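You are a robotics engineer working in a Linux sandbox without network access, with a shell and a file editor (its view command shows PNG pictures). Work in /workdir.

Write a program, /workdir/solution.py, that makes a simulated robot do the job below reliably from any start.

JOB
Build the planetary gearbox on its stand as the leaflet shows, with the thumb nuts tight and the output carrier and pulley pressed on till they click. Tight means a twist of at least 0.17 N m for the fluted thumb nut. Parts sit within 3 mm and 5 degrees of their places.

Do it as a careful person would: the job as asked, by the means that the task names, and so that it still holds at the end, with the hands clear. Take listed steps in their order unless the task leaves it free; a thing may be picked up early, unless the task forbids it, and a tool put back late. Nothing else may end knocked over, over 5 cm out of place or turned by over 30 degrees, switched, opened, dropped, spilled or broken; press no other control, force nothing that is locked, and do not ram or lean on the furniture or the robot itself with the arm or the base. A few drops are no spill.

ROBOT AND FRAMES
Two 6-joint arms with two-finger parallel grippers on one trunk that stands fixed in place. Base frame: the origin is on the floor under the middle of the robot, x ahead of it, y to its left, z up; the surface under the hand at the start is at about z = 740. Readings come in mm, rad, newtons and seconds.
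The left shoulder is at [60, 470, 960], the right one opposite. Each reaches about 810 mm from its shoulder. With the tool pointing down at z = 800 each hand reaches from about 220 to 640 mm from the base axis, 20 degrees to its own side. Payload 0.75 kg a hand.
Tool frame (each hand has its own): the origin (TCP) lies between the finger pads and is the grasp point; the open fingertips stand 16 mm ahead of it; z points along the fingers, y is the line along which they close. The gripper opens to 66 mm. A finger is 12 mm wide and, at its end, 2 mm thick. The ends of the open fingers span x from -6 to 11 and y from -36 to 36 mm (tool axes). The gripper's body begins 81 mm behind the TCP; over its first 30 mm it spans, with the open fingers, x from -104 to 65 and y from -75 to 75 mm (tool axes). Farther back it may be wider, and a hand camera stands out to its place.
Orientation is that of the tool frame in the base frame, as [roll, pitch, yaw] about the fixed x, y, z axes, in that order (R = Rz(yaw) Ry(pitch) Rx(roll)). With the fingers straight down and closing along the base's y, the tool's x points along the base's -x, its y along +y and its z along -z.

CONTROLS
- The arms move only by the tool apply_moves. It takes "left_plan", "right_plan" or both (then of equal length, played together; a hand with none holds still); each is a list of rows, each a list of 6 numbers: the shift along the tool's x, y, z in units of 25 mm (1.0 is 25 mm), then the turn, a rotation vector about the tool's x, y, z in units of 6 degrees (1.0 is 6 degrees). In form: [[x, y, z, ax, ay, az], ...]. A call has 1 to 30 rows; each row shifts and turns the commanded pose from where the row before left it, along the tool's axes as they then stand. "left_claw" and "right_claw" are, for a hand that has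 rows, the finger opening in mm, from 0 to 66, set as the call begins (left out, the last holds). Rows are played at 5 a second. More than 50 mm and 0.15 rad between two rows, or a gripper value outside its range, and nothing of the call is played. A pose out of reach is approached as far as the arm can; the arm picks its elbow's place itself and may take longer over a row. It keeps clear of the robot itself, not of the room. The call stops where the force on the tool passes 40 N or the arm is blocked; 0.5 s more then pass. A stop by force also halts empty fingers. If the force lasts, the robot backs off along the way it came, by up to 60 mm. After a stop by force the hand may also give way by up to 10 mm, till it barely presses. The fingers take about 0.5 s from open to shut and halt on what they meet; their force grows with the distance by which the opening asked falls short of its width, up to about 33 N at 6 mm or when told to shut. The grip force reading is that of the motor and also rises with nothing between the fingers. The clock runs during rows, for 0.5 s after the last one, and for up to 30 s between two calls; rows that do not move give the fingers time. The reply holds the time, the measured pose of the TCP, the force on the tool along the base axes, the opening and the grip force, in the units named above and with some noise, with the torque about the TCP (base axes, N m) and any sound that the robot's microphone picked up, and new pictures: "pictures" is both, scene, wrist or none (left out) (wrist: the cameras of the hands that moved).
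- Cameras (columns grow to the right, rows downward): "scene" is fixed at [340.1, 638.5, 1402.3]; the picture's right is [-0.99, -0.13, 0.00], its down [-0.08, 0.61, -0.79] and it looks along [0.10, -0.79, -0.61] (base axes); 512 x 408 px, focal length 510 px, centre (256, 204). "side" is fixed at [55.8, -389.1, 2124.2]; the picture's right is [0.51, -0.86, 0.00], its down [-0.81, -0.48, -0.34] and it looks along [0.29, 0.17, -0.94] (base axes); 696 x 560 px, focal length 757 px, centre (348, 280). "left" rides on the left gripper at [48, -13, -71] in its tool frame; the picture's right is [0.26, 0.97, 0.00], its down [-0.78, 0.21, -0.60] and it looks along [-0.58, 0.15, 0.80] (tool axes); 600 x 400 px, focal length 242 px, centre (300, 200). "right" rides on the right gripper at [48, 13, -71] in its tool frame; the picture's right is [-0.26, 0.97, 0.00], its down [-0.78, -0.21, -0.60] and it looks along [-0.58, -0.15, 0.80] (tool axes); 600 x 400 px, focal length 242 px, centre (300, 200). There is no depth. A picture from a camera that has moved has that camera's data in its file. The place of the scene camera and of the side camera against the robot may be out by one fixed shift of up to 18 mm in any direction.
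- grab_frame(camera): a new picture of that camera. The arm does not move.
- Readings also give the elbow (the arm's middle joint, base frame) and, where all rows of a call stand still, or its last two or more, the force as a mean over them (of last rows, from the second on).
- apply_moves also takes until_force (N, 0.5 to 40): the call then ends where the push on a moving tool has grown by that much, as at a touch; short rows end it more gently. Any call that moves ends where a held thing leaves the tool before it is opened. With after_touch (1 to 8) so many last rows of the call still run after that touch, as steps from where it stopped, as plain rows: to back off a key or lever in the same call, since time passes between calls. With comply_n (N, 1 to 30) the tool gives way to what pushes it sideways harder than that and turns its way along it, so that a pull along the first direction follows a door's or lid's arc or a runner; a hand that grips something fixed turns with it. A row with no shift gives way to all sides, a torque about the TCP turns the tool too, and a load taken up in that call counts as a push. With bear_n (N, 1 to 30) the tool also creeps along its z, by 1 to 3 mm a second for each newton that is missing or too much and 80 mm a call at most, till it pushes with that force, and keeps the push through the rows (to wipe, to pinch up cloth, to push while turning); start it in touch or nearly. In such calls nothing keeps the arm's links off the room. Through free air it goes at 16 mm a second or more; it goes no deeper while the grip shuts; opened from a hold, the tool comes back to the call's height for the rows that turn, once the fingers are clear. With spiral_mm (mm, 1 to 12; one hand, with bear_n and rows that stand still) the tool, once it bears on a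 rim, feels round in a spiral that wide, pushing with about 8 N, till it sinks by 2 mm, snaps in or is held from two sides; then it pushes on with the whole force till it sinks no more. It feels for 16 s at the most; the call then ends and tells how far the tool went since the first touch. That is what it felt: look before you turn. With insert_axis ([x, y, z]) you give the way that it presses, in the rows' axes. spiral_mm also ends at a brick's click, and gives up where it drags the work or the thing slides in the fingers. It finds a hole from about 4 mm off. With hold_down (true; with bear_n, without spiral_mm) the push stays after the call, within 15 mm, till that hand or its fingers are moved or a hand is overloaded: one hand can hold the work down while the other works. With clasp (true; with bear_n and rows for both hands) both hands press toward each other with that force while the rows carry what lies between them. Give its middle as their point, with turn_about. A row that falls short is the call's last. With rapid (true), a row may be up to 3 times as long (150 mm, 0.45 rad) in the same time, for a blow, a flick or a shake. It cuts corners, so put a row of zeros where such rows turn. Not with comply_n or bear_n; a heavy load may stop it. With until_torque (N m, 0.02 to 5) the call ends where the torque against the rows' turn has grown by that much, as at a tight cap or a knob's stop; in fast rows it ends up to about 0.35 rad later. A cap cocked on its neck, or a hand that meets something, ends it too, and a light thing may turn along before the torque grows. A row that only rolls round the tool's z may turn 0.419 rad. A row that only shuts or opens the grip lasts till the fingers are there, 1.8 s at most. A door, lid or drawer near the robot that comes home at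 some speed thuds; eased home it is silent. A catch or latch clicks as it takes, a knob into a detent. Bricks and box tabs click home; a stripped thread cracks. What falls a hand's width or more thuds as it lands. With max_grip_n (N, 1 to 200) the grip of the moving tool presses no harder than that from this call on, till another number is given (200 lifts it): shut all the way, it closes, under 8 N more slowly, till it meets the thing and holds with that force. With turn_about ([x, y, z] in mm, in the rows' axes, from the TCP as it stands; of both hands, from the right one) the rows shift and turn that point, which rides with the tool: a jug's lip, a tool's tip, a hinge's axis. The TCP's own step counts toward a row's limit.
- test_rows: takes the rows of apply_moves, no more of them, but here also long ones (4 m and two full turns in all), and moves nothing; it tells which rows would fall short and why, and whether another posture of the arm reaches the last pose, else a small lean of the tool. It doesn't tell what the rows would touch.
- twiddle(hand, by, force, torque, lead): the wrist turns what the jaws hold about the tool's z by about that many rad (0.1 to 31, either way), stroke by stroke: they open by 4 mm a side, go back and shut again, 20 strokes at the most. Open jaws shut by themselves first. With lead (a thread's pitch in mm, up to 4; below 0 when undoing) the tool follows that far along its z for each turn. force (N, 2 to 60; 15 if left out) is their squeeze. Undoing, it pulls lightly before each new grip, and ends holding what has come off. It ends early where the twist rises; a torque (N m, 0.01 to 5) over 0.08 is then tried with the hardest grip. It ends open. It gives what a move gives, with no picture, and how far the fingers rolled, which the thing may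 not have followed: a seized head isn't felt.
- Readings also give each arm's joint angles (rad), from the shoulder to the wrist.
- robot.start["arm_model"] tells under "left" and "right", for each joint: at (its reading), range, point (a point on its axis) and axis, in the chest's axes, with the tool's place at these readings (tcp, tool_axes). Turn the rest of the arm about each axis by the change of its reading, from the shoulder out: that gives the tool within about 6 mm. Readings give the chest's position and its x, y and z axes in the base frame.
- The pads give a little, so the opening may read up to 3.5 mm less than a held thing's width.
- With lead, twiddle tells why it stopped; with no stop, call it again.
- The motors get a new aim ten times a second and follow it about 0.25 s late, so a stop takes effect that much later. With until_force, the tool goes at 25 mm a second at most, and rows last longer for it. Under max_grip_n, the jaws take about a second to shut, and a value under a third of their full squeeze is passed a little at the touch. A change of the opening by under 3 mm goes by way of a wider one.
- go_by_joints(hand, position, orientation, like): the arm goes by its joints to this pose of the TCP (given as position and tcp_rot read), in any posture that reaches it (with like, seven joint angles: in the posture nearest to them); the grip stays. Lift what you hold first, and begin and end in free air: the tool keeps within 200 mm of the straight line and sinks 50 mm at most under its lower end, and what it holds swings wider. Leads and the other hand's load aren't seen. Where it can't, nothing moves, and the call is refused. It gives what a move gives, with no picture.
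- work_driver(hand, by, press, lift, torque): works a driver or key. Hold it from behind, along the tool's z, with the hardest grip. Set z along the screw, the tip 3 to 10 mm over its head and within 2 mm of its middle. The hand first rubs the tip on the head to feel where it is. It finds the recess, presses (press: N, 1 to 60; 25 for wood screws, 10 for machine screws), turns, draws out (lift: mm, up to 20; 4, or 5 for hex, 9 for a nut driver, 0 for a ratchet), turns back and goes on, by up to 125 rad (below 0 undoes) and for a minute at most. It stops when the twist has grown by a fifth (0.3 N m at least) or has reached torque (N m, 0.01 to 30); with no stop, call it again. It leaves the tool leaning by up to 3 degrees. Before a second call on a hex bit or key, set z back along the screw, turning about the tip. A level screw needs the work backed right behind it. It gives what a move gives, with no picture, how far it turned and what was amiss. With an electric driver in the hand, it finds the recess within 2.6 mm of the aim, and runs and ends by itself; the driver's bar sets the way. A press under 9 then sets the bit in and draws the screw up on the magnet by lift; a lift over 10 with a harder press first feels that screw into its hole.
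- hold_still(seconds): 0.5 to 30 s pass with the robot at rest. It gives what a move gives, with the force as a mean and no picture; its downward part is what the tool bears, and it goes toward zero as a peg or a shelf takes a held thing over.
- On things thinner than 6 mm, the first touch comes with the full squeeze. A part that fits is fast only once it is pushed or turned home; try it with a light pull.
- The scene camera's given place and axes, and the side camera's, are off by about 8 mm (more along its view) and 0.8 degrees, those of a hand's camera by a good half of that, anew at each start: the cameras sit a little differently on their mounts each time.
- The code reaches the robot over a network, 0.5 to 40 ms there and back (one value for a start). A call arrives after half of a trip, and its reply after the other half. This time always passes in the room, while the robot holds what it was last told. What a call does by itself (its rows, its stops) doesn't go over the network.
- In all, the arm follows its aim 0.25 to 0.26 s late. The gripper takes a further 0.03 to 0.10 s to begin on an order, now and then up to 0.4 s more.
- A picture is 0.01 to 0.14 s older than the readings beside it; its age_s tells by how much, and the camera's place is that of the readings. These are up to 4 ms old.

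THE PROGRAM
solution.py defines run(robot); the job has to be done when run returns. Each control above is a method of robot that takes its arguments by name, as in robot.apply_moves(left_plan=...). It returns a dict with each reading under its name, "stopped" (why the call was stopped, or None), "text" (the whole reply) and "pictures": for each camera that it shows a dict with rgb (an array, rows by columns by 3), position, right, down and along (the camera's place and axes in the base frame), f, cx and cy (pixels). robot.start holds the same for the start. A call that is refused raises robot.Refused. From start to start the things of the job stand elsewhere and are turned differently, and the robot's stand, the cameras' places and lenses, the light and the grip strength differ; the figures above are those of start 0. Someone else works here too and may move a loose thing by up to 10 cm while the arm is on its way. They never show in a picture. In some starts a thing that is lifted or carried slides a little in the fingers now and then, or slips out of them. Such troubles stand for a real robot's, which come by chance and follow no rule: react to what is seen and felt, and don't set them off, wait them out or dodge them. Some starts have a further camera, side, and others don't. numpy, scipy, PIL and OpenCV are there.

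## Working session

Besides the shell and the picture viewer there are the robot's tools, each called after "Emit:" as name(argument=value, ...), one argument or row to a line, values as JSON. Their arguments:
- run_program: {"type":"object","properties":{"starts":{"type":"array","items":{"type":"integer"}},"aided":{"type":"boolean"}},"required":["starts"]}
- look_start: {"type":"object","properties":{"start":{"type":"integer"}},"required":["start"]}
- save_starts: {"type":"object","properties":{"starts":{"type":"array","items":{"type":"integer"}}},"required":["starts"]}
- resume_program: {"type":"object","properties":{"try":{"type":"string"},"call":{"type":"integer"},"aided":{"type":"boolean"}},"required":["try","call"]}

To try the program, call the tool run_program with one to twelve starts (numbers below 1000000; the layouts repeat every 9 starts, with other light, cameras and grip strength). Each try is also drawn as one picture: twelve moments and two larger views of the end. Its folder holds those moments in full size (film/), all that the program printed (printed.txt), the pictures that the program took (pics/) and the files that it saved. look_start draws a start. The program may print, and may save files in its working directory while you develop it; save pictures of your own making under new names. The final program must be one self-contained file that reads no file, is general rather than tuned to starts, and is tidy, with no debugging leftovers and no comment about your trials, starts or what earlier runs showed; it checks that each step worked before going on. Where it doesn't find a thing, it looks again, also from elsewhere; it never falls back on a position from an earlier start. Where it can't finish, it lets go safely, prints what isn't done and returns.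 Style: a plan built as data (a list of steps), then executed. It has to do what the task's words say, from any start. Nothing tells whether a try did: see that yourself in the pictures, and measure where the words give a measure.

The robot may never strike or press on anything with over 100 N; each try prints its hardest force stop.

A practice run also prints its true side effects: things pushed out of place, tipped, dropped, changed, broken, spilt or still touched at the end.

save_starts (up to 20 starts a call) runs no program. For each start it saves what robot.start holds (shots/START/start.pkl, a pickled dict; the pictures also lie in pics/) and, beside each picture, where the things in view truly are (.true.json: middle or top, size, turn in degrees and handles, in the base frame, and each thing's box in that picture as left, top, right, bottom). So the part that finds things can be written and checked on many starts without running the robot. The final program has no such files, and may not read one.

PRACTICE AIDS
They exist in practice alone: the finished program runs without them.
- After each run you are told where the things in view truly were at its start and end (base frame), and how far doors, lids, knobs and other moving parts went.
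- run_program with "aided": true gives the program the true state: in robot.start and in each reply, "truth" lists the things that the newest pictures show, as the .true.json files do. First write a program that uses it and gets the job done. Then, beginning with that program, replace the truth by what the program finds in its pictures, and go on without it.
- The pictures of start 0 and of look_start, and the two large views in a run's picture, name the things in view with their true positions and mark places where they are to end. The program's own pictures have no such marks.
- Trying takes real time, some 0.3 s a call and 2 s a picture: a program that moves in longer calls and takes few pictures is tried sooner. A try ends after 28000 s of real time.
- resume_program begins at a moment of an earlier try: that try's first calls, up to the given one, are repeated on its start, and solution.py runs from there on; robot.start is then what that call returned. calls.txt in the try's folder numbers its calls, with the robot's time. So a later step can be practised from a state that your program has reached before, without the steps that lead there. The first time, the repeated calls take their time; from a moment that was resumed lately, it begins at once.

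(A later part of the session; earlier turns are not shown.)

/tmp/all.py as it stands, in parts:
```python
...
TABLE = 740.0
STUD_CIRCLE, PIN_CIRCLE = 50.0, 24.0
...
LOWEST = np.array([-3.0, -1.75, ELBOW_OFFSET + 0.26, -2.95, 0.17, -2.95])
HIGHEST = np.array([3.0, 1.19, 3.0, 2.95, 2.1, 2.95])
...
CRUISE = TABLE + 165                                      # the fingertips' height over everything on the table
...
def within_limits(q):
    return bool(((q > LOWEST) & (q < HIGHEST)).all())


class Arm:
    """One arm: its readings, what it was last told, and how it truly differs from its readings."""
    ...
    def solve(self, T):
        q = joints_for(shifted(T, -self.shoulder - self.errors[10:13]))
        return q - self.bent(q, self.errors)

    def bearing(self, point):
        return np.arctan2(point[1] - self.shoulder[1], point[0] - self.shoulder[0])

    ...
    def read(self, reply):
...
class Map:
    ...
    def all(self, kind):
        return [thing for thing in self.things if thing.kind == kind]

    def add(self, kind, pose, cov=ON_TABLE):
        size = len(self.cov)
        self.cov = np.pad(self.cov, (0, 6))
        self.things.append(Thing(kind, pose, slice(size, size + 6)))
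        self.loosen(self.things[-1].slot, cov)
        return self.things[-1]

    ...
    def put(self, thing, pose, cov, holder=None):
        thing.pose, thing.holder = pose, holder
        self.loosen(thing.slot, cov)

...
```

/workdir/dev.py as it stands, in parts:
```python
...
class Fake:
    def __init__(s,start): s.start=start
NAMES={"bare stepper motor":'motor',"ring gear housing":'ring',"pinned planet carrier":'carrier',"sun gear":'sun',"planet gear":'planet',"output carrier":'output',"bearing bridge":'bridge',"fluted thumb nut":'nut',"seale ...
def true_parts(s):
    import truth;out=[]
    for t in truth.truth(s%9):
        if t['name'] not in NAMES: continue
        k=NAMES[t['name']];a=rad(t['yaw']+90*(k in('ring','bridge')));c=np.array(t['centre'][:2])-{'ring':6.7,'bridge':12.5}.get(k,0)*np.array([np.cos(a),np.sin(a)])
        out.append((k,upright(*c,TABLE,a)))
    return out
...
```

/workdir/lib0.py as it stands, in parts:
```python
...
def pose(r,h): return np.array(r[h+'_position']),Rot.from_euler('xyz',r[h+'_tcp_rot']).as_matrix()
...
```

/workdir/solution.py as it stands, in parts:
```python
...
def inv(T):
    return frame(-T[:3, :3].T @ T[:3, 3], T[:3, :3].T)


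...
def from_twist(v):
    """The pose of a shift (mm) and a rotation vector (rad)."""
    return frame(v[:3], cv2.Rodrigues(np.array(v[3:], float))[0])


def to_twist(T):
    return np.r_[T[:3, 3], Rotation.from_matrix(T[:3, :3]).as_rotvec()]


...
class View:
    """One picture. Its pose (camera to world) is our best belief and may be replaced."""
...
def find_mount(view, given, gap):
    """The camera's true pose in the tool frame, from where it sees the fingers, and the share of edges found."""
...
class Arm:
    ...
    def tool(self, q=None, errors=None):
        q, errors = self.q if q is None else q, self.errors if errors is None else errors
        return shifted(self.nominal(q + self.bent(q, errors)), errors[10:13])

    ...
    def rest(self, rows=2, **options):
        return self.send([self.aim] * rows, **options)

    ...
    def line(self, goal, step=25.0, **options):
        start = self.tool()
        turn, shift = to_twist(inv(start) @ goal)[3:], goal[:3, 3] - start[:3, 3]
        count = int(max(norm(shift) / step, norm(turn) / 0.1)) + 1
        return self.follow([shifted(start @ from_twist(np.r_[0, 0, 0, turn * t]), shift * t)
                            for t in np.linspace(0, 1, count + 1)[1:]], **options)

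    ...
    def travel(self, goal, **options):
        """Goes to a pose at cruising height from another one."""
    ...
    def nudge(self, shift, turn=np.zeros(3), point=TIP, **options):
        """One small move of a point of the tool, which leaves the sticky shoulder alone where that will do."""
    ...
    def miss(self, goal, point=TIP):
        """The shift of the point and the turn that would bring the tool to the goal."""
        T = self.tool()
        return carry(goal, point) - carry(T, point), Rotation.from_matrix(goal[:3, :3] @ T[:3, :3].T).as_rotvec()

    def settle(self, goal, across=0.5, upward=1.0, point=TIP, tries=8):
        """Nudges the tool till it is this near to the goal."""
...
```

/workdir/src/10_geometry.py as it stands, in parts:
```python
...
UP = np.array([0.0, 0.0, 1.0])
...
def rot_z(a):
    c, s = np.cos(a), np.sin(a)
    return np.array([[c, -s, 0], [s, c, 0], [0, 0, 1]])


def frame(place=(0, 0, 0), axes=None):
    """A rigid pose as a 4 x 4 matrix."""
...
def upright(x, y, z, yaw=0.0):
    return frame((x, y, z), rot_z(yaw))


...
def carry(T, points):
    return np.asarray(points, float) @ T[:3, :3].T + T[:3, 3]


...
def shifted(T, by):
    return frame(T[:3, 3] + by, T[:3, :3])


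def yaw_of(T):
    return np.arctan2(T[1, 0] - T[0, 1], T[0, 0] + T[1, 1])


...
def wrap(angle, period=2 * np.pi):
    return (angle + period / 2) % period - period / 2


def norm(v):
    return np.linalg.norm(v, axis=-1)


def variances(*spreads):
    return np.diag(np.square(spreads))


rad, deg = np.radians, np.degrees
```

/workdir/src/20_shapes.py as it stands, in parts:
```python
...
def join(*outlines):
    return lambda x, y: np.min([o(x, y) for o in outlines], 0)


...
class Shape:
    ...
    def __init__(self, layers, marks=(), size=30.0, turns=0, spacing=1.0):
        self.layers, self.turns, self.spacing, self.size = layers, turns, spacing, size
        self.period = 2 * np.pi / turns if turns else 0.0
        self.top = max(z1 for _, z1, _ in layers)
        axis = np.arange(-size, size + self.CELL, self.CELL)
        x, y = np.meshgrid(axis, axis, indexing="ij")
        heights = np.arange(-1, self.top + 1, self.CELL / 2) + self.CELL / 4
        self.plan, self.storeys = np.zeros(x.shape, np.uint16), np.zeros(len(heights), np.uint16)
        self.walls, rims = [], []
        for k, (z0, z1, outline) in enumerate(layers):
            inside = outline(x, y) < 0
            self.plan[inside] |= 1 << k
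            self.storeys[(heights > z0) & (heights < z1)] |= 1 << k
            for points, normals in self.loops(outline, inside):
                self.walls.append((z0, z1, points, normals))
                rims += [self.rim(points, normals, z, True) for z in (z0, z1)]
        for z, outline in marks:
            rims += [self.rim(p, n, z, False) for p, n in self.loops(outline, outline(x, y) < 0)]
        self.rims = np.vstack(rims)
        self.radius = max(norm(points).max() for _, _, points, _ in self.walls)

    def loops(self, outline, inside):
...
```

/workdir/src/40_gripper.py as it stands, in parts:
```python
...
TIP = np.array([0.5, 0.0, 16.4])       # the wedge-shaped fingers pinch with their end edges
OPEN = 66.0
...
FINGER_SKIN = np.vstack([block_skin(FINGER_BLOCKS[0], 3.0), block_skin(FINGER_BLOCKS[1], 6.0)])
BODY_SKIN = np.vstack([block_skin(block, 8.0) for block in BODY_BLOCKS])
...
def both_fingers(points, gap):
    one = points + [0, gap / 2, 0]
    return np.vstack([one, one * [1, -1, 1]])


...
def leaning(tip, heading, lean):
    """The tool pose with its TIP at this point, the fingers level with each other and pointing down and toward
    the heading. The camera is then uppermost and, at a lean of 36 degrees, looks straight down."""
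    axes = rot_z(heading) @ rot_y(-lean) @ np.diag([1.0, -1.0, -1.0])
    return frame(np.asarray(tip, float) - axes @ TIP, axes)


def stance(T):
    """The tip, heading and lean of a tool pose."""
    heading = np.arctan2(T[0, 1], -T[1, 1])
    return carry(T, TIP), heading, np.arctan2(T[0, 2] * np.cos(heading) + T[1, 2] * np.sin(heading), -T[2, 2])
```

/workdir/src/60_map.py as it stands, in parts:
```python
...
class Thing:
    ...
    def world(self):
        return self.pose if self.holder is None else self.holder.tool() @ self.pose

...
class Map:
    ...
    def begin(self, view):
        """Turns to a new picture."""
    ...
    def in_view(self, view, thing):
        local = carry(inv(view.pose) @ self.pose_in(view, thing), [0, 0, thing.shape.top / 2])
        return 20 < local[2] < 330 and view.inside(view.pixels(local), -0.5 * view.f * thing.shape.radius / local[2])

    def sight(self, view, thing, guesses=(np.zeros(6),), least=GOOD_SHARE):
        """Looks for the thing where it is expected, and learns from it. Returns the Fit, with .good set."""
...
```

View /workdir/start0/pics/000_side.png

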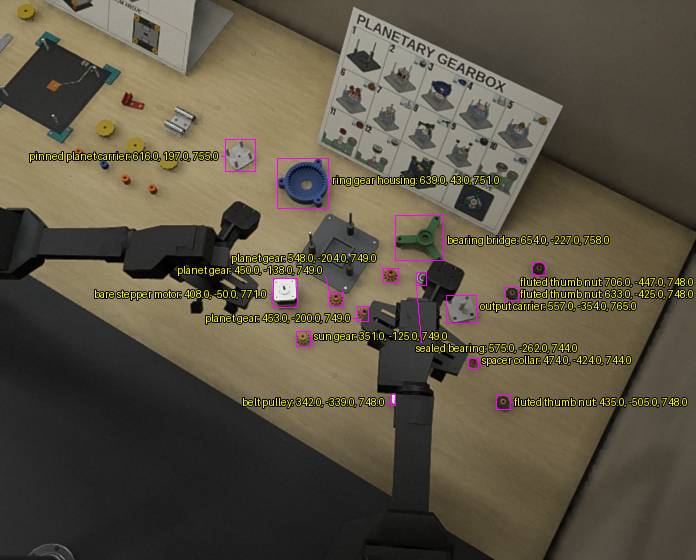

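```bash
cd /workdir; ls v | tail -30; ls runs; cat truth.py mont.py; ls shots/1 shots/1/pics; cat runs/014_start3/printed.txt; cat runs/014_start3/calls.txt | cut -c1-260 | head -30
```

```text
a.png
b.png
scenes.png
sides.png
002_start1
003_start0
004_start0
005_start0
006_start0
007_start1
008_start1
009_start0
010_start0
011_start0
012_start0
013_start0
014_start1
014_start2
014_start3
014_start4
014_start5
014_start6
014_start7
014_start8
import json,glob,pickle
def truth(s):
    out={}
    for f in glob.glob(f'shots/{s}/pics/*.true.json'):
        d=json.load(open(f))
        for t in d['things']:
            out[(t['name'],tuple(t['centre']))]=t
    return list(out.values())
if __name__=='__main__':
  for s in range(18):
    st=pickle.load(open(f'shots/{s}/start.pkl','rb'))
    print('---',s,list(st['pictures']),st['left_position'],st['right_position'],st['chest position'], [ (p['rgb'].shape,p['f']) for p in st['pictures'].values()])
    if s<10:
      for t in sorted(truth(s),key=lambda t:t['name']): print('   ',t['name'],t['centre'],t['size'],t['yaw'],t['foot_top_z'],{k:v for k,v in t.items() if k not in('name','centre','size','yaw','foot_top_z','box','tilt')})
import sys,cv2,numpy as np
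def mont(ims,cols,out,scale=1):
    ims=[cv2.resize(i,None,fx=scale,fy=scale,interpolation=cv2.INTER_CUBIC if scale>1 else cv2.INTER_AREA) for i in ims]
    H=max(i.shape[0] for i in ims);W=max(i.shape[1] for i in ims)
    ims=[np.pad(i,((0,H-i.shape[0]),(0,W-i.shape[1]),(0,0))) for i in ims]
    while len(ims)%cols: ims.append(ims[0]*0)
    cv2.imwrite(out,np.vstack([np.hstack(ims[i:i+cols]) for i in range(0,len(ims),cols)])[...,::-1])
def proj(p,X):
    P=np.asarray(X,float)-p['position'];z=P@p['along'];return np.stack([P@p['right']/z*p['f']+p['cx']-.5,P@p['down']/z*p['f']+p['cy']-.5],-1)
def crop(im,uv,r):
    im=np.pad(im,((r+200,)*2,(r+200,)*2,(0,0)));u,v=np.clip(np.round(uv).astype(int),-190,[790,590])+r+200
    return im[v-r:v+r,u-r:u+r]
def gam(i,g=.75): return (255*(i/255)**g).astype('u1')
shots/1:
pics
start.pkl

shots/1/pics:
000_left.json
000_left.png
000_left.true.json
000_right.json
000_right.png
000_right.true.json
000_scene.json
000_scene.png
000_scene.true.json
000_side.json
000_side.png
000_side.true.json
left 380 230 False [-0.79433752 -0.01021435  2.17821195  0.52158243  0.58955439  2.17311696]
left 330 330 False [-0.69752595 -0.31219272  2.49367711  0.56371747  0.60711311  2.07510826]
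1 3.2 s go_by_joints
2 4.4 s apply_moves
3 5.3 s apply_moves
4 7.8 s go_by_joints
5 8.5 s apply_moves
6 9.4 s apply_moves
7 10.5 s go_by_joints
8 11.2 s apply_moves
9 12.1 s apply_moves
10 16.0 s apply_moves
11 16.9 s apply_moves
12 19.6 s go_by_joints
13 20.3 s apply_moves
14 21.2 s apply_moves
15 23.2 s apply_moves
16 24.1 s apply_moves
17 25.8 s apply_moves
18 26.7 s apply_moves
19 28.6 s apply_moves
20 29.6 s apply_moves
21 31.3 s apply_moves
22 32.2 s apply_moves
23 33.7 s apply_moves
24 34.6 s apply_moves
25 36.3 s apply_moves
26 37.2 s apply_moves
```

```bash
cd /workdir; python3 - <<'E'
import re
s=open('src/20_shapes.py').read()
s=s.replace("""        self.walls, rims = [], []
""","""        self.walls, rims, relief = [], [], np.zeros(x.shape)
""").replace("""            self.plan[inside] |= 1 << k
""","""            self.plan[inside] |= 1 << k
            relief[inside] = np.maximum(relief[inside], z1)
""").replace("""        self.rims = np.vstack(rims)
""","""        self.rims = np.vstack(rims)
        self.relief = np.stack([x, y, relief], -1)[::3, ::3][relief[::3, ::3] > 0]
""")
open('src/20_shapes.py','w').write(s)
E
cat > src/70_planner.py <<'E'


# ---------------------------------------------------------------- choosing arm, grip and stance

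HEADINGS = rad(np.arange(0, 360, 5))
LEANS = rad([30, 34, 38, 42, 46])
PINCH = {"motor": (46.0, 4.8), "ring": (16.5, 9.4), "carrier": (23.0, 54.8), "sun": (14.0, 14.6), "planet": (14.0, 14.6),
         "output": (32.0, 9.9), "bridge": (30.0, 35.6), "nut": (8.5, 23.0), "bearing": (4.8, 25.5),
         "collar": (4.0, 16.8), "pulley": (6.0, 28.0)}          # the height of the tips on the part, and its width there
RELEASE = 5.0                                                   # by so much the fingers open to let go


def pinch_points(kind, heading):
    """Where the tips may pinch a part, for a heading in the part's frame."""
    height = PINCH[kind][0]
    if kind == "ring":
        return [rot_z(heading) @ [3.0, side * 39.4, height] for side in (1, -1)]
    if kind == "carrier" and abs(wrap(heading, np.pi / 2)) > 0.01:
        return []
    return [height * UP]


class Terrain:
    """The height of the things on the table, widened by several margins."""
    CORNER, SIZE, MARGINS = np.array([100, -750]), (900, 1300), (0, 1, 2, 3, 4, 6, 8)

    def __init__(self, points):
        heights = np.full(self.SIZE, TABLE - 2, np.float32)
        np.maximum.at(heights, self.cells(points), points[:, 2])
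        self.grown = [cv2.dilate(heights, cv2.getStructuringElement(cv2.MORPH_ELLIPSE, (2 * m + 1,) * 2)) for m in self.MARGINS]

    def cells(self, points):
        return tuple(np.clip(np.round(points[:, :2] - self.CORNER).astype(int), 0, np.array(self.SIZE) - 1).T)

    def clearance(self, T, gap):
        """How far the gripper at T could move sideways before it met something; negative where it is in the way."""
        skin = np.vstack([both_fingers(FINGER_SKIN, gap), BODY_SKIN])
        points = carry(T, skin)
        low, cells = points[:, 2] - np.minimum(0.06 * norm(skin[:, ::2] - TIP[::2]), 7), self.cells(points)
        room = -5
        for margin, heights in zip(self.MARGINS, self.grown):
            if (low < heights[cells]).any():
                break
            room = margin
        return room


def at_cruise(T):
    return shifted(T, UP * (CRUISE - carry(T, TIP)[2]))


def rating(arm, T, gaps, terrain):
    """How good a tool pose is, and the best of these openings: its clearance, less something for an awkward posture."""
    qs = np.array([arm.solve(T), arm.solve(at_cruise(T))])
    spare = np.minimum(qs - LOWEST, HIGHEST - qs).min(0)
    tip, heading, _ = stance(T)
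    skew = abs(wrap(heading - arm.bearing(tip)))
    if spare.min() < 0 or skew > rad(100):
        return -np.inf, gaps[0]
    awkward = np.maximum(0, 1 - spare / [0.1, 0.1, 0.45, 0.2, 0.25, 0.2]) @ [2, 2, 3, 2, 4, 2] + 0.6 * skew
    room, gap = max((terrain.clearance(T, gap), -gap) for gap in gaps)
    return (4 * np.sqrt(room) - awkward if room > 0 else -np.inf), -gap


class Way:
    """How to take a part: the arm, the tool's pose in the part's frame, and the opening to come with."""

    def __init__(self, score, arm, hold, gap):
        self.score, self.arm, self.hold, self.gap = score, arm, hold, gap


def choose_way(arms, thing, seat, terrain):
    """The best Way to take the thing from where it lies to its seat, or None."""
    width = PINCH[thing.kind][1]
    gaps = [min(width + more, OPEN) for more in (17, 12, 8)]
    period = thing.shape.period if thing.kind != "nut" else 0
    classes = max(1, round(period / HEADINGS[1]))
    best = None
    for arm in arms:
        for lean in LEANS:
            takes, puts = {}, {}
            for k, heading in enumerate(HEADINGS):
                for n, point in enumerate(pinch_points(thing.kind, heading)):
                    hold, key = leaning(point, heading, lean), (k % classes, n)
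                    score, gap = rating(arm, thing.world @ hold, gaps, terrain)
                    takes[key] = max(takes.get(key, (-np.inf,)), (score, k, gap, hold))
                    puts[key] = max(puts.get(key, -np.inf), rating(arm, seat @ hold, [width + RELEASE], terrain)[0])
            for key, (take, _, gap, hold) in takes.items():
                score = min(take, puts[key]) + 0.3 * max(take, puts[key]) - 3 * abs(lean - rad(36))
                if score > (best.score if best else -np.inf):
                    best = Way(score, arm, hold, gap)
    return best
E
cat > /tmp/t1.py <<'E'
from dev import *
SEATZ=dict(motor=5.8,ring=43.9,carrier=48.7,sun=53.6,planet=53.6,output=72.2,bridge=64.8,nut=90.6,bearing=94.7,collar=102.6,pulley=109.9)
for s in range(9):
    st=pickle.load(open(f'shots/{s}/start.pkl','rb'));arms=[Arm(Fake(st),h) for h in('left','right')]
    things,_,_=pickle.load(open(f'/tmp/cal{s}.pkl','rb'))
    m=Map(arms)
    for k,T in things: m.add(k,T)
    S=m.all('stand')[0].pose
    out=[];t0=time.time()
    for k in SEATZ:
        for i,t in enumerate(m.all(k)):
            xy={'planet':24*np.array([np.cos(i*np.pi/2),np.sin(i*np.pi/2)]),'nut':50*np.array([np.cos(i*2*np.pi/3),np.sin(i*2*np.pi/3)])}.get(k,(0,0))
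            seat=S@upright(*xy,SEATZ[k])
            ter=Terrain(np.vstack([carry(o.world,o.shape.relief) for o in m.things]))
            w=choose_way(arms,t,seat,ter)
            if w is None: out.append(f'{k}:NONE')
            else:
                T=t.world@w.hold;tip,h,l=stance(T)
                out.append(f"{k[:3]}:{w.arm.side[0]}{w.score:.0f}/l{deg(l):.0f}/s{deg(wrap(h-w.arm.bearing(tip))):.0f}/c{ter.clearance(T,w.gap)}")
            t.pose=seat
    print(s,round(time.time()-t0),' '.join(out))
E
./py /tmp/t1.py
```

```text
0 14 mot:r13/l34/s-45/c8 rin:l6/l46/s21/c6 carrier:NONE sun:r10/l46/s-42/c6 pla:r11/l34/s-36/c8 pla:r11/l34/s44/c8 pla:r13/l34/s43/c8 pla:r9/l34/s49/c6 out:r14/l38/s-39/c8 bri:r14/l34/s29/c8 nut:r14/l34/s28/c8 nut:r14/l38/s39/c8 nut:r14/l38/s-29/c8 bearing:NONE col:r11/l34/s38/c8 pul:r14/l38/s52/c8
1 13 mot:r12/l46/s41/c8 rin:l10/l46/s-24/c6 carrier:NONE sun:r9/l46/s-43/c6 pla:r9/l34/s65/c8 pla:r8/l34/s-44/c6 pla:r11/l38/s44/c8 pla:r10/l38/s71/c8 out:r14/l38/s-52/c8 bri:r13/l46/s51/c8 nut:r11/l46/s-22/c6 nut:r14/l38/s35/c8 nut:r14/l38/s30/c8 bearing:NONE col:r11/l38/s67/c8 pul:r14/l38/s55/c8
2 13 mot:r7/l46/s-10/c8 rin:l10/l46/s-24/c6 carrier:NONE sun:r9/l46/s39/c6 pla:r8/l34/s58/c8 pla:r8/l34/s48/c8 pla:r12/l42/s38/c6 pla:r10/l38/s59/c8 out:r14/l38/s-59/c8 bri:r14/l46/s-26/c8 nut:r12/l46/s-32/c8 nut:r14/l38/s-34/c8 nut:r14/l38/s35/c8 bearing:NONE col:r11/l38/s31/c6 pul:r14/l38/s27/c8
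3 16 mot:r10/l42/s6/c6 rin:l9/l46/s30/c6 car:r5/l46/s14/c4 sun:r10/l46/s34/c8 pla:r8/l34/s42/c8 pla:r8/l34/s-37/c6 pla:r12/l42/s39/c6 pla:r10/l38/s-32/c6 out:r14/l38/s30/c8 bri:r11/l46/s15/c6 nut:r11/l46/s-28/c6 nut:r14/l46/s38/c8 nut:r14/l38/s-48/c8 bearing:NONE col:r11/l42/s-33/c8 pul:r14/l42/s74/c8
4 18 mot:r13/l46/s25/c8 rin:l10/l46/s-25/c6 carrier:NONE sun:r9/l46/s-52/c6 pla:r8/l34/s59/c6 pla:r8/l34/s-43/c6 pla:r12/l42/s57/c8 pla:r10/l38/s48/c8 out:r14/l38/s63/c8 bri:r13/l38/s24/c6 nut:r11/l46/s-28/c6 nut:r14/l38/s-59/c8 nut:r14/l38/s30/c8 bearing:NONE col:r11/l38/s-31/c6 pul:r14/l38/s25/c8
5 15 mot:r13/l34/s24/c8 rin:l10/l46/s-37/c6 carrier:NONE sun:r9/l46/s-52/c6 pla:r9/l34/s45/c8 pla:r8/l34/s52/c8 pla:r13/l38/s-35/c8 pla:r10/l38/s60/c8 out:r14/l38/s68/c8 bri:r13/l38/s-12/c6 nut:r12/l46/s35/c8 nut:r14/l38/s60/c8 nut:r14/l38/s-43/c8 bearing:NONE col:r11/l38/s-63/c8 pul:r14/l42/s23/c8
6 14 mot:r13/l38/s-17/c8 rin:l9/l46/s-37/c6 carrier:NONE sun:r9/l46/s41/c6 pla:r8/l34/s77/c8 pla:r8/l34/s58/c6 pla:r12/l42/s28/c6 pla:r10/l38/s-38/c8 out:r14/l38/s67/c8 bri:r14/l42/s16/c8 nut:r10/l46/s-9/c8 nut:r14/l38/s26/c8 nut:r14/l34/s-44/c8 bearing:NONE col:r11/l38/s48/c8 pul:r14/l38/s47/c8
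7 14 mot:r13/l38/s35/c8 rin:l5/l46/s29/c4 carrier:NONE sun:r9/l46/s-39/c8 pla:r8/l34/s-82/c8 pla:r8/l34/s-41/c6 pla:r11/l34/s51/c8 pla:r10/l38/s-27/c6 out:r14/l42/s53/c8 bri:r13/l38/s15/c6 nut:r11/l46/s-22/c6 nut:r14/l38/s31/c8 nut:r14/l38/s-39/c8 bearing:NONE col:r11/l38/s68/c8 pul:r13/l46/s62/c8
8 13 mot:r12/l38/s-12/c8 rin:l9/l46/s-15/c6 carrier:NONE sun:r9/l46/s-40/c6 pla:r9/l34/s-39/c8 pla:r7/l34/s-32/c8 pla:r12/l38/s-39/c6 pla:r10/l38/s41/c8 out:r14/l38/s74/c8 bri:r14/l38/s18/c8 nut:r12/l46/s-23/c8 nut:r14/l42/s19/c8 nut:r14/l38/s36/c8 bearing:NONE col:r11/l38/s87/c8 pul:r14/l42/s77/c8
```

```bash
cd /workdir; python3 - <<'E'
s=open('src/70_planner.py').read()
a=s.index('def pinch_points');b=s.index('class Terrain')
s=s[:a]+'''def pinches(kind, heading):
    """Where the tips may pinch a part, for a heading in the part's frame, and its width there."""
    height, width = PINCH[kind]
    if kind == "ring":
        return [(rot_z(heading) @ [3.0, side * 39.4, height], width) for side in (1, -1)]
    if kind == "carrier" and abs(wrap(heading - np.pi / 4, np.pi / 2)) < 0.01:
        return [(rot_z(heading) @ [-PIN_CIRCLE / np.sqrt(2), 0, height], width - PIN_CIRCLE * (2 - np.sqrt(2)))]
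    if kind == "carrier" and abs(wrap(heading, np.pi / 2)) > 0.01:
        return []
    return [(height * UP, width)]


'''+s[b:]
a=s.index('class Way')
s=s[:a]+'''class Way:
    """How to take a part: the arm, the tool's pose in the part's frame, the width there and the opening to come with."""

    def __init__(self, arm, hold, width, gap):
        self.arm, self.hold, self.width, self.gap = arm, hold, width, gap


def choose_way(arms, thing, seat, terrain):
    """The best Way to take the thing from where it lies to its seat, or None."""
    period = thing.shape.period if thing.kind != "nut" else 0
    classes = max(1, round(period / HEADINGS[1]))
    best_score, best = -np.inf, None
    for arm in arms:
        for lean in LEANS:
            takes, puts = {}, {}
            for k, heading in enumerate(HEADINGS):
                for n, (point, width) in enumerate(pinches(thing.kind, heading)):
                    hold, key = leaning(point, heading, lean), (k % classes, n)
                    score, gap = rating(arm, thing.world @ hold, [min(width + more, OPEN) for more in (17, 12, 8)], terrain)
                    takes[key] = max(takes.get(key, (-np.inf,)), (score, k, Way(arm, hold, width, gap)))
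                    puts[key] = max(puts.get(key, -np.inf), rating(arm, seat @ hold, [width + RELEASE], terrain)[0])
            for key, (take, _, way) in takes.items():
                score = min(take, puts[key]) + 0.3 * max(take, puts[key]) - 3 * abs(lean - rad(36))
                if score > best_score:
                    best_score, best, way.score = score, way, score
    return best
'''
open('src/70_planner.py','w').write(s)
E
sed -i 's/bearing=94.7/bearing=98.2/' /tmp/t1.py; ./py /tmp/t1.py | awk '{print $1,$3,$4,$5,$16}'
```

```text
0 mot:r13/l34/s-45/c8 rin:l6/l46/s21/c6 carrier:NONE bea:r14/l34/s43/c8
1 mot:r12/l46/s41/c8 rin:l10/l46/s-24/c6 car:r9/l46/s25/c6 bea:r13/l42/s17/c6
2 mot:r7/l46/s-10/c8 rin:l10/l46/s-24/c6 carrier:NONE bea:r14/l38/s33/c8
3 mot:r10/l42/s6/c6 rin:l9/l46/s30/c6 car:r5/l46/s14/c4 bea:r14/l38/s-16/c8
4 mot:r13/l46/s25/c8 rin:l10/l46/s-25/c6 carrier:NONE bea:r14/l38/s-17/c8
5 mot:r13/l34/s24/c8 rin:l10/l46/s-37/c6 carrier:NONE bea:r14/l46/s27/c8
6 mot:r13/l38/s-17/c8 rin:l9/l46/s-37/c6 car:r11/l42/s12/c6 bea:r13/l38/s15/c6
7 mot:r13/l38/s35/c8 rin:l5/l46/s29/c4 carrier:NONE bea:r13/l38/s-14/c6
8 mot:r12/l38/s-12/c8 rin:l9/l46/s-15/c6 carrier:NONE bea:r13/l38/s-21/c6
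```

```bash
cd /workdir; cat > /tmp/t2.py <<'E'
from dev import *
for s in (0,2,4):
    st=pickle.load(open(f'shots/{s}/start.pkl','rb'));arms=[Arm(Fake(st),h) for h in('left','right')]
    things,_,_=pickle.load(open(f'/tmp/cal{s}.pkl','rb'))
    m=Map(arms)
    for k,T in things: m.add(k,T)
    S=m.all('stand')[0].pose
    m.all('motor')[0].pose=S@upright(0,0,5.8);m.all('ring')[0].pose=S@upright(0,0,43.9)
    t=m.all('carrier')[0];seat=S@upright(0,0,48.7)
    ter=Terrain(np.vstack([carry(o.world,o.shape.relief) for o in m.things]));a=arms[0]
    print(s,t.place,deg(yaw_of(t.world)),S[:3,3])
    for nm,B in(('take',t.world),('put',seat)):
      for lean in LEANS[2:]:
        o=[]
        for h in HEADINGS:
            for p,w in pinches('carrier',h):
                T=B@leaning(p,h,lean);sk=deg(wrap(stance(T)[1]-a.bearing(T[:3,3])))
                if abs(sk)<100:o.append(f"{deg(h):.0f}/s{sk:.0f}/{int(within_limits(a.solve(T)))}{int(within_limits(a.solve(at_cruise(T))))}/c{ter.clearance(T,min(66,w+8))}")
        print('  ',nm,round(deg(lean)),' '.join(o))
E
./py /tmp/t2.py
```

```text
0 [613.92 198.65 740.  ] -68.6060699125508 [534.32 -89.83 740.01]
   take 38 0/s-43/11/c3 45/s3/00/c3 90/s48/11/c3 135/s95/00/c3 315/s-90/00/c3
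   take 42 0/s-43/11/c3 45/s3/00/c3 90/s48/11/c3 135/s95/00/c3 315/s-90/00/c3
   take 46 0/s-43/11/c3 45/s3/01/c3 90/s48/11/c3 135/s95/00/c3 315/s-90/00/c3
   put 38 0/s51/00/c-5 45/s97/00/c8 225/s-87/00/c-5 270/s-40/00/c4 315/s5/00/c8
   put 42 0/s51/00/c-5 45/s97/00/c8 225/s-87/00/c-5 270/s-41/00/c4 315/s5/10/c8
   put 46 0/s51/00/c-5 45/s97/00/c8 225/s-87/00/c-5 270/s-41/00/c6 315/s5/11/c8
2 [429.66 160.87 739.98] -74.49470442387252 [586.28 -39.82 740.07]
   take 38 0/s-35/11/c3 45/s11/11/c3 90/s56/11/c3 315/s-83/11/c3
   take 42 0/s-35/11/c3 45/s11/11/c3 90/s57/11/c3 315/s-83/11/c3
   take 46 0/s-35/11/c3 45/s11/11/c3 90/s57/11/c3 315/s-83/11/c3
   put 38 0/s45/00/c-5 45/s91/00/c8 225/s-93/00/c-5 270/s-46/00/c4 315/s-1/00/c8
   put 42 0/s45/00/c-5 45/s91/00/c8 225/s-93/00/c-5 270/s-46/00/c4 315/s-1/00/c8
   put 46 0/s45/00/c-5 45/s91/00/c8 225/s-93/00/c-5 270/s-47/00/c6 315/s-1/00/c8
4 [430.93 210.07 739.97] -92.27583025329272 [586.23 -39.83 740.03]
   take 38 0/s-58/11/c3 45/s-13/11/c3 90/s33/11/c3 135/s81/11/c3
   take 42 0/s-58/11/c3 45/s-13/11/c3 90/s34/11/c3 135/s81/11/c3
   take 46 0/s-59/11/c3 45/s-13/11/c3 90/s34/11/c3 135/s81/11/c3
   put 38 0/s45/00/c-5 45/s91/00/c8 225/s-93/00/c-5 270/s-47/00/c4 315/s-1/00/c8
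   put 42 0/s45/00/c-5 45/s91/00/c8 225/s-93/00/c-5 270/s-47/00/c4 315/s-1/00/c8
   put 46 0/s45/00/c-5 45/s91/00/c8 225/s-93/00/c-5 270/s-47/00/c6 315/s-1/00/c8
```

```bash
cd /workdir; python3 - <<'E'
s=open('src/70_planner.py').read()
a=s.index('    if kind == "carrier" and abs(wrap(heading - np.pi');b=s.index('    return [(height * UP, width)]')
s=s[:a]+'''    if kind == "carrier":
        behind = np.pi / 2 * (np.floor(heading / (np.pi / 2) + 0.01) + np.array([2, 3]))
        return [(rot_z(a) @ [PIN_CIRCLE, 0, height], width) for a in behind]
'''+s[b:]
s=s.replace('"carrier": (23.0, 54.8)','"carrier": (20.0, 6.8)')
open('src/70_planner.py','w').write(s)
E
./py /tmp/t1.py | awk '{print $1,$3,$4,$5}'
cat > x/exp.py <<'E'
import pickle, base64
NAMES={"bare stepper motor":'motor',"ring gear housing":'ring',"pinned planet carrier":'carrier',"sun gear":'sun',"planet gear":'planet',"output carrier":'output',"bearing bridge":'bridge',"fluted thumb nut":'nut',"sealed bearing":'bearing',"spacer collar":'collar',"belt pulley":'pulley'}
SEATZ=dict(motor=5.8,ring=43.9,carrier=48.7,sun=53.6,planet=53.6,output=72.2,bridge=64.8,nut=90.6,bearing=94.7,collar=102.6,pulley=109.9)
ENTRY=dict(motor=15.7,ring=101,carrier=67.1,sun=67.1,planet=79.1,output=79.1,bridge=102,nut=101,bearing=121.8,collar=121.8,pulley=121.8)
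def F(v,n=1): return ' '.join(f'{x:.{n}f}' for x in np.ravel(v))
class Rec:
    def __init__(s,r): s.r=r;s.start=r.start;s.n=0;s.log=[];s.Refused=r.Refused
    def __getattr__(s,k):
        f=getattr(s.r,k)
        def g(**kw):
            o=f(**kw);s.n+=1;s.log.append((k,kw,o));return o
        return g
class Job:
    def __init__(self,robot):
        self.robot=robot;self.arms=[Arm(robot,s) for s in('left','right')];self.map=Map(self.arms);self.notes=[]
    def say(self,*a):
        self.notes.append(f'[{self.robot.n}] '+' '.join(str(x) for x in a))
    def state(self):
        return dict(cov=self.map.cov,arms=[(a.errors,a.mount,a.play,a.aim) for a in self.arms],things=[(t.kind,t.pose,t.holder and t.holder.side,t.built_in) for t in self.map.things],n=self.robot.n)
    def restore(self,st):
        for a,(a.errors,a.mount,a.play,a.aim) in zip(self.arms,st['arms']): pass
        for k,T,h,b in st['things']:
            t=self.map.add(k,T);t.built_in=b;t.holder=h and self.arms[h=='right']
        self.map.cov=st['cov'];self.robot.n=st['n']
    def mark(self,name):
        pickle.dump(self.state(),open(f'state_{name}.pkl','wb'));self.say('MARK',name)
    def look(self,arm,first=None):
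        arm.rest(pictures='wrist');view=View(arm);self.map.begin(view);fits={}
        for t in sorted(self.map.things,key=lambda t:(t.kind!='stand',not t.built_in,-t.shape.radius)):
            if self.map.in_view(view,t):
                g=[np.zeros(6)]
                if t.shape.period and self.map.cov[t.slot,t.slot][5,5]>.003: g=[np.r_[0,0,0,0,0,a] for a in(-.12,0,.12)]
                fits[t]=self.map.sight(view,t,g)
        self.say('look',' '.join(f"{t.kind[:3]}{'*'*(t.holder is not None)}:{f.share:.2f}/{f.surprise:.1f}" for t,f in fits.items() if f),'jit',F(self.map.jitter[:3]))
        return fits
    def terrain(self,but=None):
        return Terrain(np.vstack([carry(o.world,o.shape.relief) for o in self.map.things if o is not but]))
    def truth(self,arm,thing):
        for t in arm.reply.get('truth',[]):
            if NAMES.get(t['name'])==thing.kind and norm(np.array(t['centre'])-thing.place)<45: return f"truth {t['centre']} yaw {t['yaw']} tilt {t.get('tilt')}"
    def survey(self):
        for a in self.arms: a.mount,sh=find_mount(View(a))
        c=STAND
        self.stand=self.map.add('stand',upright(*c,TABLE),variances(6,6,.05,.001,.001,.03))
        for k,T in PARTS: self.map.add(k,np.array(T),variances(1,1,.05,.001,.001,.03))
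        for a,spots in zip(self.arms,([(520,200,25),(c[0]-60,c[1]+70,25),(330,330,25)],[(330,-380,25),(570,-330,25),(c[0]-60,c[1]-60,25),(c[0]-10,c[1]-10,-30)])):
            for x,y,sk in spots:
                tip=np.array([x,y,CRUISE]);ok=a.travel(leaning(tip,a.bearing(tip)+rad(sk)*(1 if a.side=='left' else -1),rad(42)))
                if not ok: self.say('travel failed',a.reply['text'][:300])
                self.look(a)
    def park(self,a):
        tip=np.array([330,330 if a.side=='left' else -400,CRUISE])
        if norm(stance(a.tool())[0]-tip)>30:
            sk=np.sign(wrap(stance(a.tool())[1]-a.bearing(stance(a.tool())[0])))
            a.travel(leaning(tip,a.bearing(tip)+sk*rad(30),rad(36)))
    def rel(self,arm,goal):
        s,t=arm.miss(goal);return 'miss '+F(s)+' | '+F(deg(t))+' F '+F(arm.force)+' gap '+F(arm.gap)
    def pick(self,thing,seat):
        way=choose_way(self.arms,thing,seat,self.terrain());arm=way.arm
        self.park(self.arms[arm.side=='left'])
        goal=lambda:thing.world@way.hold
        self.say('PICK',thing.kind,arm.side,F(deg(stance(goal())[1:])),way.gap)
        arm.travel(at_cruise(goal()),claw=way.gap);self.look(arm)
        arm.line(shifted(goal(),UP*(thing.shape.top-PINCH[thing.kind][0]+14)));self.look(arm)
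        arm.line(shifted(goal(),UP*3),step=8);self.say(self.rel(arm,goal()))
        self.look(arm)
        arm.settle(goal(),0.7,0.8);self.say(self.rel(arm,goal()))
        before=inv(arm.tool())@thing.world
        arm.rest(4,claw=0);self.say('closed',self.rel(arm,goal()))
        pinch=carry(before,carry(way.hold,TIP));before=shifted(before,[0,-pinch[1],0])
        self.map.put(thing,before,variances(1,1,1,.04,.04,.06),arm)
        arm.line(shifted(arm.tool(),UP*30),step=10);self.look(arm)
        self.say('in hand change',F(to_twist(inv(before)@thing.pose)[:3]),F(deg(to_twist(inv(before)@thing.pose)[3:])),'gap',arm.gap,F(thing.place),self.truth(arm,thing))
        arm.line(at_cruise(arm.tool()))
        return way
    def aim_for(self,thing,seat,width):
        arm=thing.holder;ter=self.terrain(thing)
        period=thing.shape.period if thing.shape.period and thing.kind!='nut' else rad(5)
        options=[seat@upright(0,0,0,a) for a in np.arange(0,2*np.pi-.01,period)]
        return max(options,key=lambda S:rating(arm,S@inv(thing.pose),[width+RELEASE],ter)[0])
    def hover(self,thing,seat_fn,width,above=4):
        arm=thing.holder
        turn=inv(seat_fn())@self.aim_for(thing,seat_fn(),width)
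        goal=lambda z:shifted(seat_fn()@turn,UP*(z-SEATZ[thing.kind]))@inv(thing.pose)@inv(from_twist(self.map.jitter))
        e=ENTRY[thing.kind]
        arm.travel(at_cruise(goal(e)));self.look(arm)
        arm.line(goal(max(e,70 if thing.kind=='motor' else 0)+14));self.look(arm)
        arm.line(goal(e+above+3),step=8);self.look(arm)
        for k in range(2):
            arm.settle(goal(e+above),.4,1.5,point=thing.pose[:3,3]);self.look(arm);self.say(self.where(thing,seat_fn()@turn),self.truth(arm,thing))
        return goal,turn
    def where(self,thing,seat):
        v=to_twist(inv(seat)@thing.holder.tool()@from_twist(self.map.jitter)@thing.pose) if thing.holder else to_twist(inv(seat)@thing.pose)
        a=thing.holder
        return 'off '+F(v[:3])+' | '+F(deg(v[3:]))+(' F '+F(a.force)+' gap '+F(a.gap) if a else '')
def run(robot):
    robot=Rec(robot);job=Job(robot)
    try:
        if STATE: job.restore(pickle.loads(base64.b64decode(STATE)));job.stand=job.map.things[0]
        main(job)
    finally:
        open('notes.txt','w').write('\n'.join(job.notes)+'\n')
        pickle.dump(robot.log,open('log.pkl','wb'))
E
cat > build.py <<'E'
import sys,glob,base64,os,pickle
src=''.join(open(f).read() for f in sorted(glob.glob('/workdir/src/*.py')))
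state=None;extra=''
for f in sys.argv[1:]:
    if f.endswith('.pkl'): state=base64.b64encode(open(f,'rb').read()).decode();print('resume at call',pickle.load(open(f,'rb'))['n'])
    elif f.isdigit():
        import dev
        extra+=f'STAND={(535,-90.5) if int(f)%9==0 else (585,-40)}\nPARTS={[(k,T.round(4).tolist()) for k,T in dev.true_parts(int(f))]}\n'
    else: src+='\n\n'+open(f).read()
open('/workdir/solution.py','w').write(src+'\n'+extra+f'STATE={state!r}\n')
E
cat > x/m1.py <<'E'
def main(job):
    job.survey();job.mark('survey')
    t=job.map.all('motor')[0];seat=lambda:job.stand.pose@upright(0,0,5.8)
    way=job.pick(t,seat());job.mark('picked');arm=way.arm
    goal,turn=job.hover(t,seat,way.width);job.mark('hover')
    for z in np.arange(18,0,-2.):
        s,r=arm.miss(goal(z),t.pose[:3,3]);s[2]=-2
        arm.nudge(s*[.7,.7,1],r*.7,t.pose[:3,3]);job.say(job.where(t,seat()@turn))
    job.look(arm);job.say(job.where(t,seat()@turn),job.truth(arm,t))
E
./py build.py x/exp.py x/m1.py 1
```

```text
0 mot:r13/l34/s-45/c8 rin:l6/l46/s21/c6 car:l12/l46/s24/c8
1 mot:r12/l46/s41/c8 rin:l10/l46/s-24/c6 car:r14/l42/s-11/c8
2 mot:r7/l46/s-10/c8 rin:l10/l46/s-24/c6 car:l12/l46/s-56/c8
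3 mot:r10/l42/s6/c6 rin:l9/l46/s30/c6 car:r13/l46/s14/c8
4 mot:r13/l46/s25/c8 rin:l10/l46/s-25/c6 car:l13/l46/s-85/c8
5 mot:r13/l34/s24/c8 rin:l10/l46/s-37/c6 car:l13/l46/s89/c8
6 mot:r13/l38/s-17/c8 rin:l9/l46/s-37/c6 car:r13/l42/s-14/c8
7 mot:r13/l38/s35/c8 rin:l5/l46/s29/c4 car:l12/l46/s84/c6
8 mot:r12/l38/s-12/c8 rin:l9/l46/s-15/c6 car:l12/l46/s-46/c6
```

Emit:
run_program(
  starts=[1],
  aided=true,
)

```text
start 1: the program crashed; ended at 47 s after 30 calls; force stops 0; side effects: gb motor is still touched; picture: runs/015_start1/film.png
truly, at the start (base frame, mm): sun gear middle [466.0, -68.0, 749.0], turned -94.0 degrees; bare stepper motor middle [391.0, 6.0, 771.0], turned -89.0 degrees; ring gear housing middle [695.0, 153.0, 751.0], turned -89.0 degrees; pinned planet carrier middle [466.0, 134.0, 755.0], turned -54.0 degrees; bearing bridge middle [657.0, -192.0, 758.0], turned -79.0 degrees; sealed bearing middle [733.0, -299.0, 744.0], turned -114.0 degrees; spacer collar middle [619.0, -384.0, 744.0], turned -124.0 degrees; planet gear middle [470.0, -131.0, 749.0], turned 84.0 degrees; planet gear middle [384.0, -215.0, 749.0], turned 109.0 degrees; planet gear middle [558.0, -133.0, 749.0], turned 38.0 degrees; planet gear middle [527.0, -227.0, 749.0], turned 108.0 degrees; output carrier middle [633.0, -305.0, 765.0], turned -61.0 degrees; belt pulley middle [494.0, -365.0, 748.0], turned -61.0 degrees; fluted thumb nut middle [747.0, -395.0, 748.0], turned -66.0 degrees; fluted thumb nut middle [628.0, -449.0, 748.0], turned -123.0 degrees; fluted thumb nut middle [443.0, -391.0, 748.0], turned -114.0 degrees
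truly, at the end (base frame, mm): sun gear middle [466.0, -68.0, 749.0], turned -94.0 degrees; bare stepper motor middle [388.0, 1.0, 882.0], turned -88.0 degrees; ring gear housing middle [695.0, 153.0, 751.0], turned -89.0 degrees; pinned planet carrier middle [466.0, 134.0, 755.0], turned -54.0 degrees; bearing bridge middle [657.0, -192.0, 758.0], turned -79.0 degrees; sealed bearing middle [733.0, -299.0, 744.0], turned -114.0 degrees; spacer collar middle [619.0, -384.0, 744.0], turned -124.0 degrees; planet gear middle [470.0, -131.0, 749.0], turned 84.0 degrees; planet gear middle [384.0, -215.0, 749.0], turned 109.0 degrees; planet gear middle [558.0, -133.0, 749.0], turned 38.0 degrees; planet gear middle [527.0, -227.0, 749.0], turned 108.0 degrees; output carrier middle [633.0, -305.0, 765.0], turned -61.0 degrees; belt pulley middle [494.0, -365.0, 748.0], turned -61.0 degrees; fluted thumb nut middle [747.0, -395.0, 748.0], turned -66.0 degrees; fluted thumb nut middle [628.0, -449.0, 748.0], turned -123.0 degrees; fluted thumb nut middle [443.0, -391.0, 748.0], turned -114.0 degrees
Traceback (most recent call last):
  File "solution.py", line 1026, in run
    main(job)
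    ~~~~^^^^^
  File "solution.py", line 1036, in main
    goal,turn=job.hover(t,seat,way.width);job.mark('hover')
              ~~~~~~~~~^^^^^^^^^^^^^^^^^^
  File "solution.py", line 1012, in hover
    arm.travel(at_cruise(goal(e)));self.look(arm)
    ~~~~~~~~~~^^^^^^^^^^^^^^^^^^^^
  File "solution.py", line 692, in travel
    self.jump(self.solve(goal) + SAG)
    ~~~~~~~~~^^^^^^^^^^^^^^^^^^^^^^^^
  File "solution.py", line 644, in jump
    self.read(self.robot.go_by_joints(hand=self.side, position=T[:3, 3].tolist(),
              ~~~~~~~~~~~~~~~~~~~~~~~^^^^^^^^^^^^^^^^^^^^^^^^^^^^^^^^^^^^^^^^^^^^
  File "solution.py", line 937, in g
    o=f(**kw);s.n+=1;s.log.append((k,kw,o));return o
Refused: it found no way there; nothing moved
```

```bash
cd /workdir; cat runs/015_start1/notes.txt | cut -c1-330; ./py -c "
import pickle
L=pickle.load(open('runs/015_start1/log.pkl','rb'))
print(L[-1][2]['text']);print(L[-1][2].keys())"
```

```text
[3] look sta:0.72/1.5 bri:0.70/0.8 rin:0.69/2.2 car:0.65/1.6 pla:0.74/0.7 pla:0.74/0.5 jit 0.0 0.0 -0.0
[5] look sta:0.73/1.6 bri:0.69/1.2 rin:0.69/1.2 car:0.68/2.2 out:0.72/0.8 mot:0.70/1.1 pul:0.68/0.8 sun:0.72/0.4 pla:0.71/1.2 pla:0.70/1.8 bea:0.70/0.6 nut:0.74/0.5 jit 0.1 0.0 -0.0
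[7] look sta:0.73/2.2 car:0.73/1.9 mot:0.70/1.1 jit 0.0 -0.2 -0.0
[10] look sta:0.77/1.2 bri:0.76/3.1 pul:0.75/0.7 sun:0.75/3.5 pla:0.76/0.6 pla:0.74/2.6 pla:0.75/1.7 nut:0.78/1.1 jit 0.0 0.0 0.0
[12] look sta:0.76/2.5 bri:0.70/1.1 out:0.72/1.4 pul:0.72/1.6 pla:0.75/0.9 pla:0.79/0.4 pla:0.73/0.5 bea:0.71/0.6 nut:0.72/0.3 nut:0.77/0.3 nut:0.75/1.5 col:0.78/0.6 jit 0.0 -0.1 -0.0
[14] look sta:0.73/1.5 bri:0.69/2.0 rin:0.72/1.8 out:0.74/1.2 mot:0.75/2.6 sun:0.71/1.2 pla:0.69/1.1 pla:0.72/2.1 pla:0.72/1.0 jit 0.2 -0.0 -0.2
[17] look sta:0.75/0.7 bri:0.73/0.8 rin:0.63/1.8 car:0.76/0.9 sun:0.71/0.3 pla:0.69/0.5 pla:0.68/1.0 pla:0.72/1.2 jit -0.0 -0.0 -0.1
[17] MARK survey
[17] PICK motor right 91.0 46.0 21.8
[19] look rin:0.63/1.3 car:0.73/1.9 mot:0.76/0.8 jit 0.2 -0.1 -0.3
[21] look mot:0.77/2.1 jit 0.2 -0.3 -0.1
[22] miss 1.0 2.0 -1.7 | 0.3 -0.0 -0.0 F -1.8 -1.8 1.2 gap 21.5
[23] look mot:0.69/2.4 jit 0.0 -0.4 -0.0
[25] miss -0.0 -0.1 -0.0 | 0.1 0.0 -0.1 F -2.2 -2.4 1.2 gap 21.5
[26] closed miss -0.6 -0.5 -0.2 | -0.1 0.1 -0.1 F -1.5 -2.0 1.2 gap 4.5
[28] look mot*:0.75/0.5 jit 0.0 0.0 0.0
[28] in hand change 0.1 -0.4 -0.1 -0.1 0.5 -0.0 gap 4.5 390.0 4.0 764.3 truth [390.0, 4.0, 795.0] yaw -89.0 tilt 1
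[29] MARK picked
clock: 46.7
left_position: [312.3, 326.9, 919.7]
left_tcp_rot: [3.093, -0.751, -0.045]
left_contact_force: [0.8, -0.4, -1.0]
left_torque: [0.0, -0.03, 0.0]
left_finger_gap: 66.0
left_gripper_force: 0.0
left_joint angles: [0.829, -0.377, 0.0, 2.656, -1.119, 0.52, -1.468]
left_elbow: [23.1, 511.0, 1261.0]
right_position: [384.0, -6.9, 902.9]
right_tcp_rot: [3.093, -0.747, 1.681]
right_contact_force: [0.8, 0.8, -4.8]
right_torque: [-0.02, 0.0, -0.02]
right_finger_gap: 4.5
right_gripper_force: 21.6
right_joint angles: [0.782, 0.517, 0.0, 1.55, 0.867, 0.717, 1.689]
right_elbow: [202.1, -329.1, 1191.0]
right joints allow a turn about the tool's z of: [1.222, -4.712]
chest position: [0.1, 0.1, 960.0]
chest axes: [[1.0, 0.0, 0.0], [0.0, 1.0, 0.0], [0.0, 0.0, 1.0]]
dict_keys(['stopped', 'text', 'clock', 'left_position', 'left_tcp_rot', 'left_contact_force', 'left_torque', 'left_finger_gap', 'left_gripper_force', 'left_joint angles', 'left_elbow', 'right_position', 'right_tcp_rot', 'right_contact_force', 'right_torque', 'right_finger_gap', 'right_gripper_force', 'right_joint angles', 'right_elbow', "right joints allow a turn about the tool's z of", 'chest position', 'chest axes', 'truth', 'pictures'])
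```

```bash
cd /workdir; cat >> dev.py <<'E'
def load_job(run,name):
    exec(open('/workdir/x/exp.py').read(),globals())
    st=pickle.load(open(glob.glob(f'runs/{run}_*/state_{name}.pkl')[0],'rb'));L=pickle.load(open(glob.glob(f'runs/{run}_*/log.pkl')[0],'rb'))
    class R: n=0;start=L[0][2]
    job=Job(R);job.restore(st);job.stand=job.map.things[0]
    return job,L
E
cat > /tmp/t3.py <<'E'
from dev import *
job,L=load_job('015','picked')
a=job.arms[1];a.read(L[-1][2]);t=job.map.all('motor')[0];seat=job.stand.pose@upright(0,0,5.8);ter=job.terrain(t)
for k in range(4):
    T=seat@upright(0,0,0,k*np.pi/2)@inv(t.pose);print(deg(stance(T)[1:]),rating(a,T,[9.8],ter),a.solve(T),a.solve(at_cruise(T)))
print(a.q)
E
./py /tmp/t3.py
```

```text
[-179.79   45.35] (-inf, 9.8) [0.58 1.4  0.19 0.45 2.19 0.7 ] [0.58 1.26 0.19 0.51 2.31 0.79]
[-89.79  45.34] (-inf, 9.8) [ 0.85  1.4   0.19 -0.63  2.1  -0.92] [ 0.85  1.26  0.19 -0.68  2.22 -1.02]
[ 0.21 45.43] (np.float64(10.391611744055233), 9.8) [ 0.88  1.05  0.91 -0.89  0.79 -1.81] [ 0.88  0.9   0.83 -0.75  0.96 -2.03]
[90.21 45.44] (-inf, 9.8) [0.5  1.2  0.62 0.77 1.04 1.71] [0.5  1.08 0.48 0.69 1.23 1.91]
[0.78 0.52 1.55 0.87 0.72 1.69]
```

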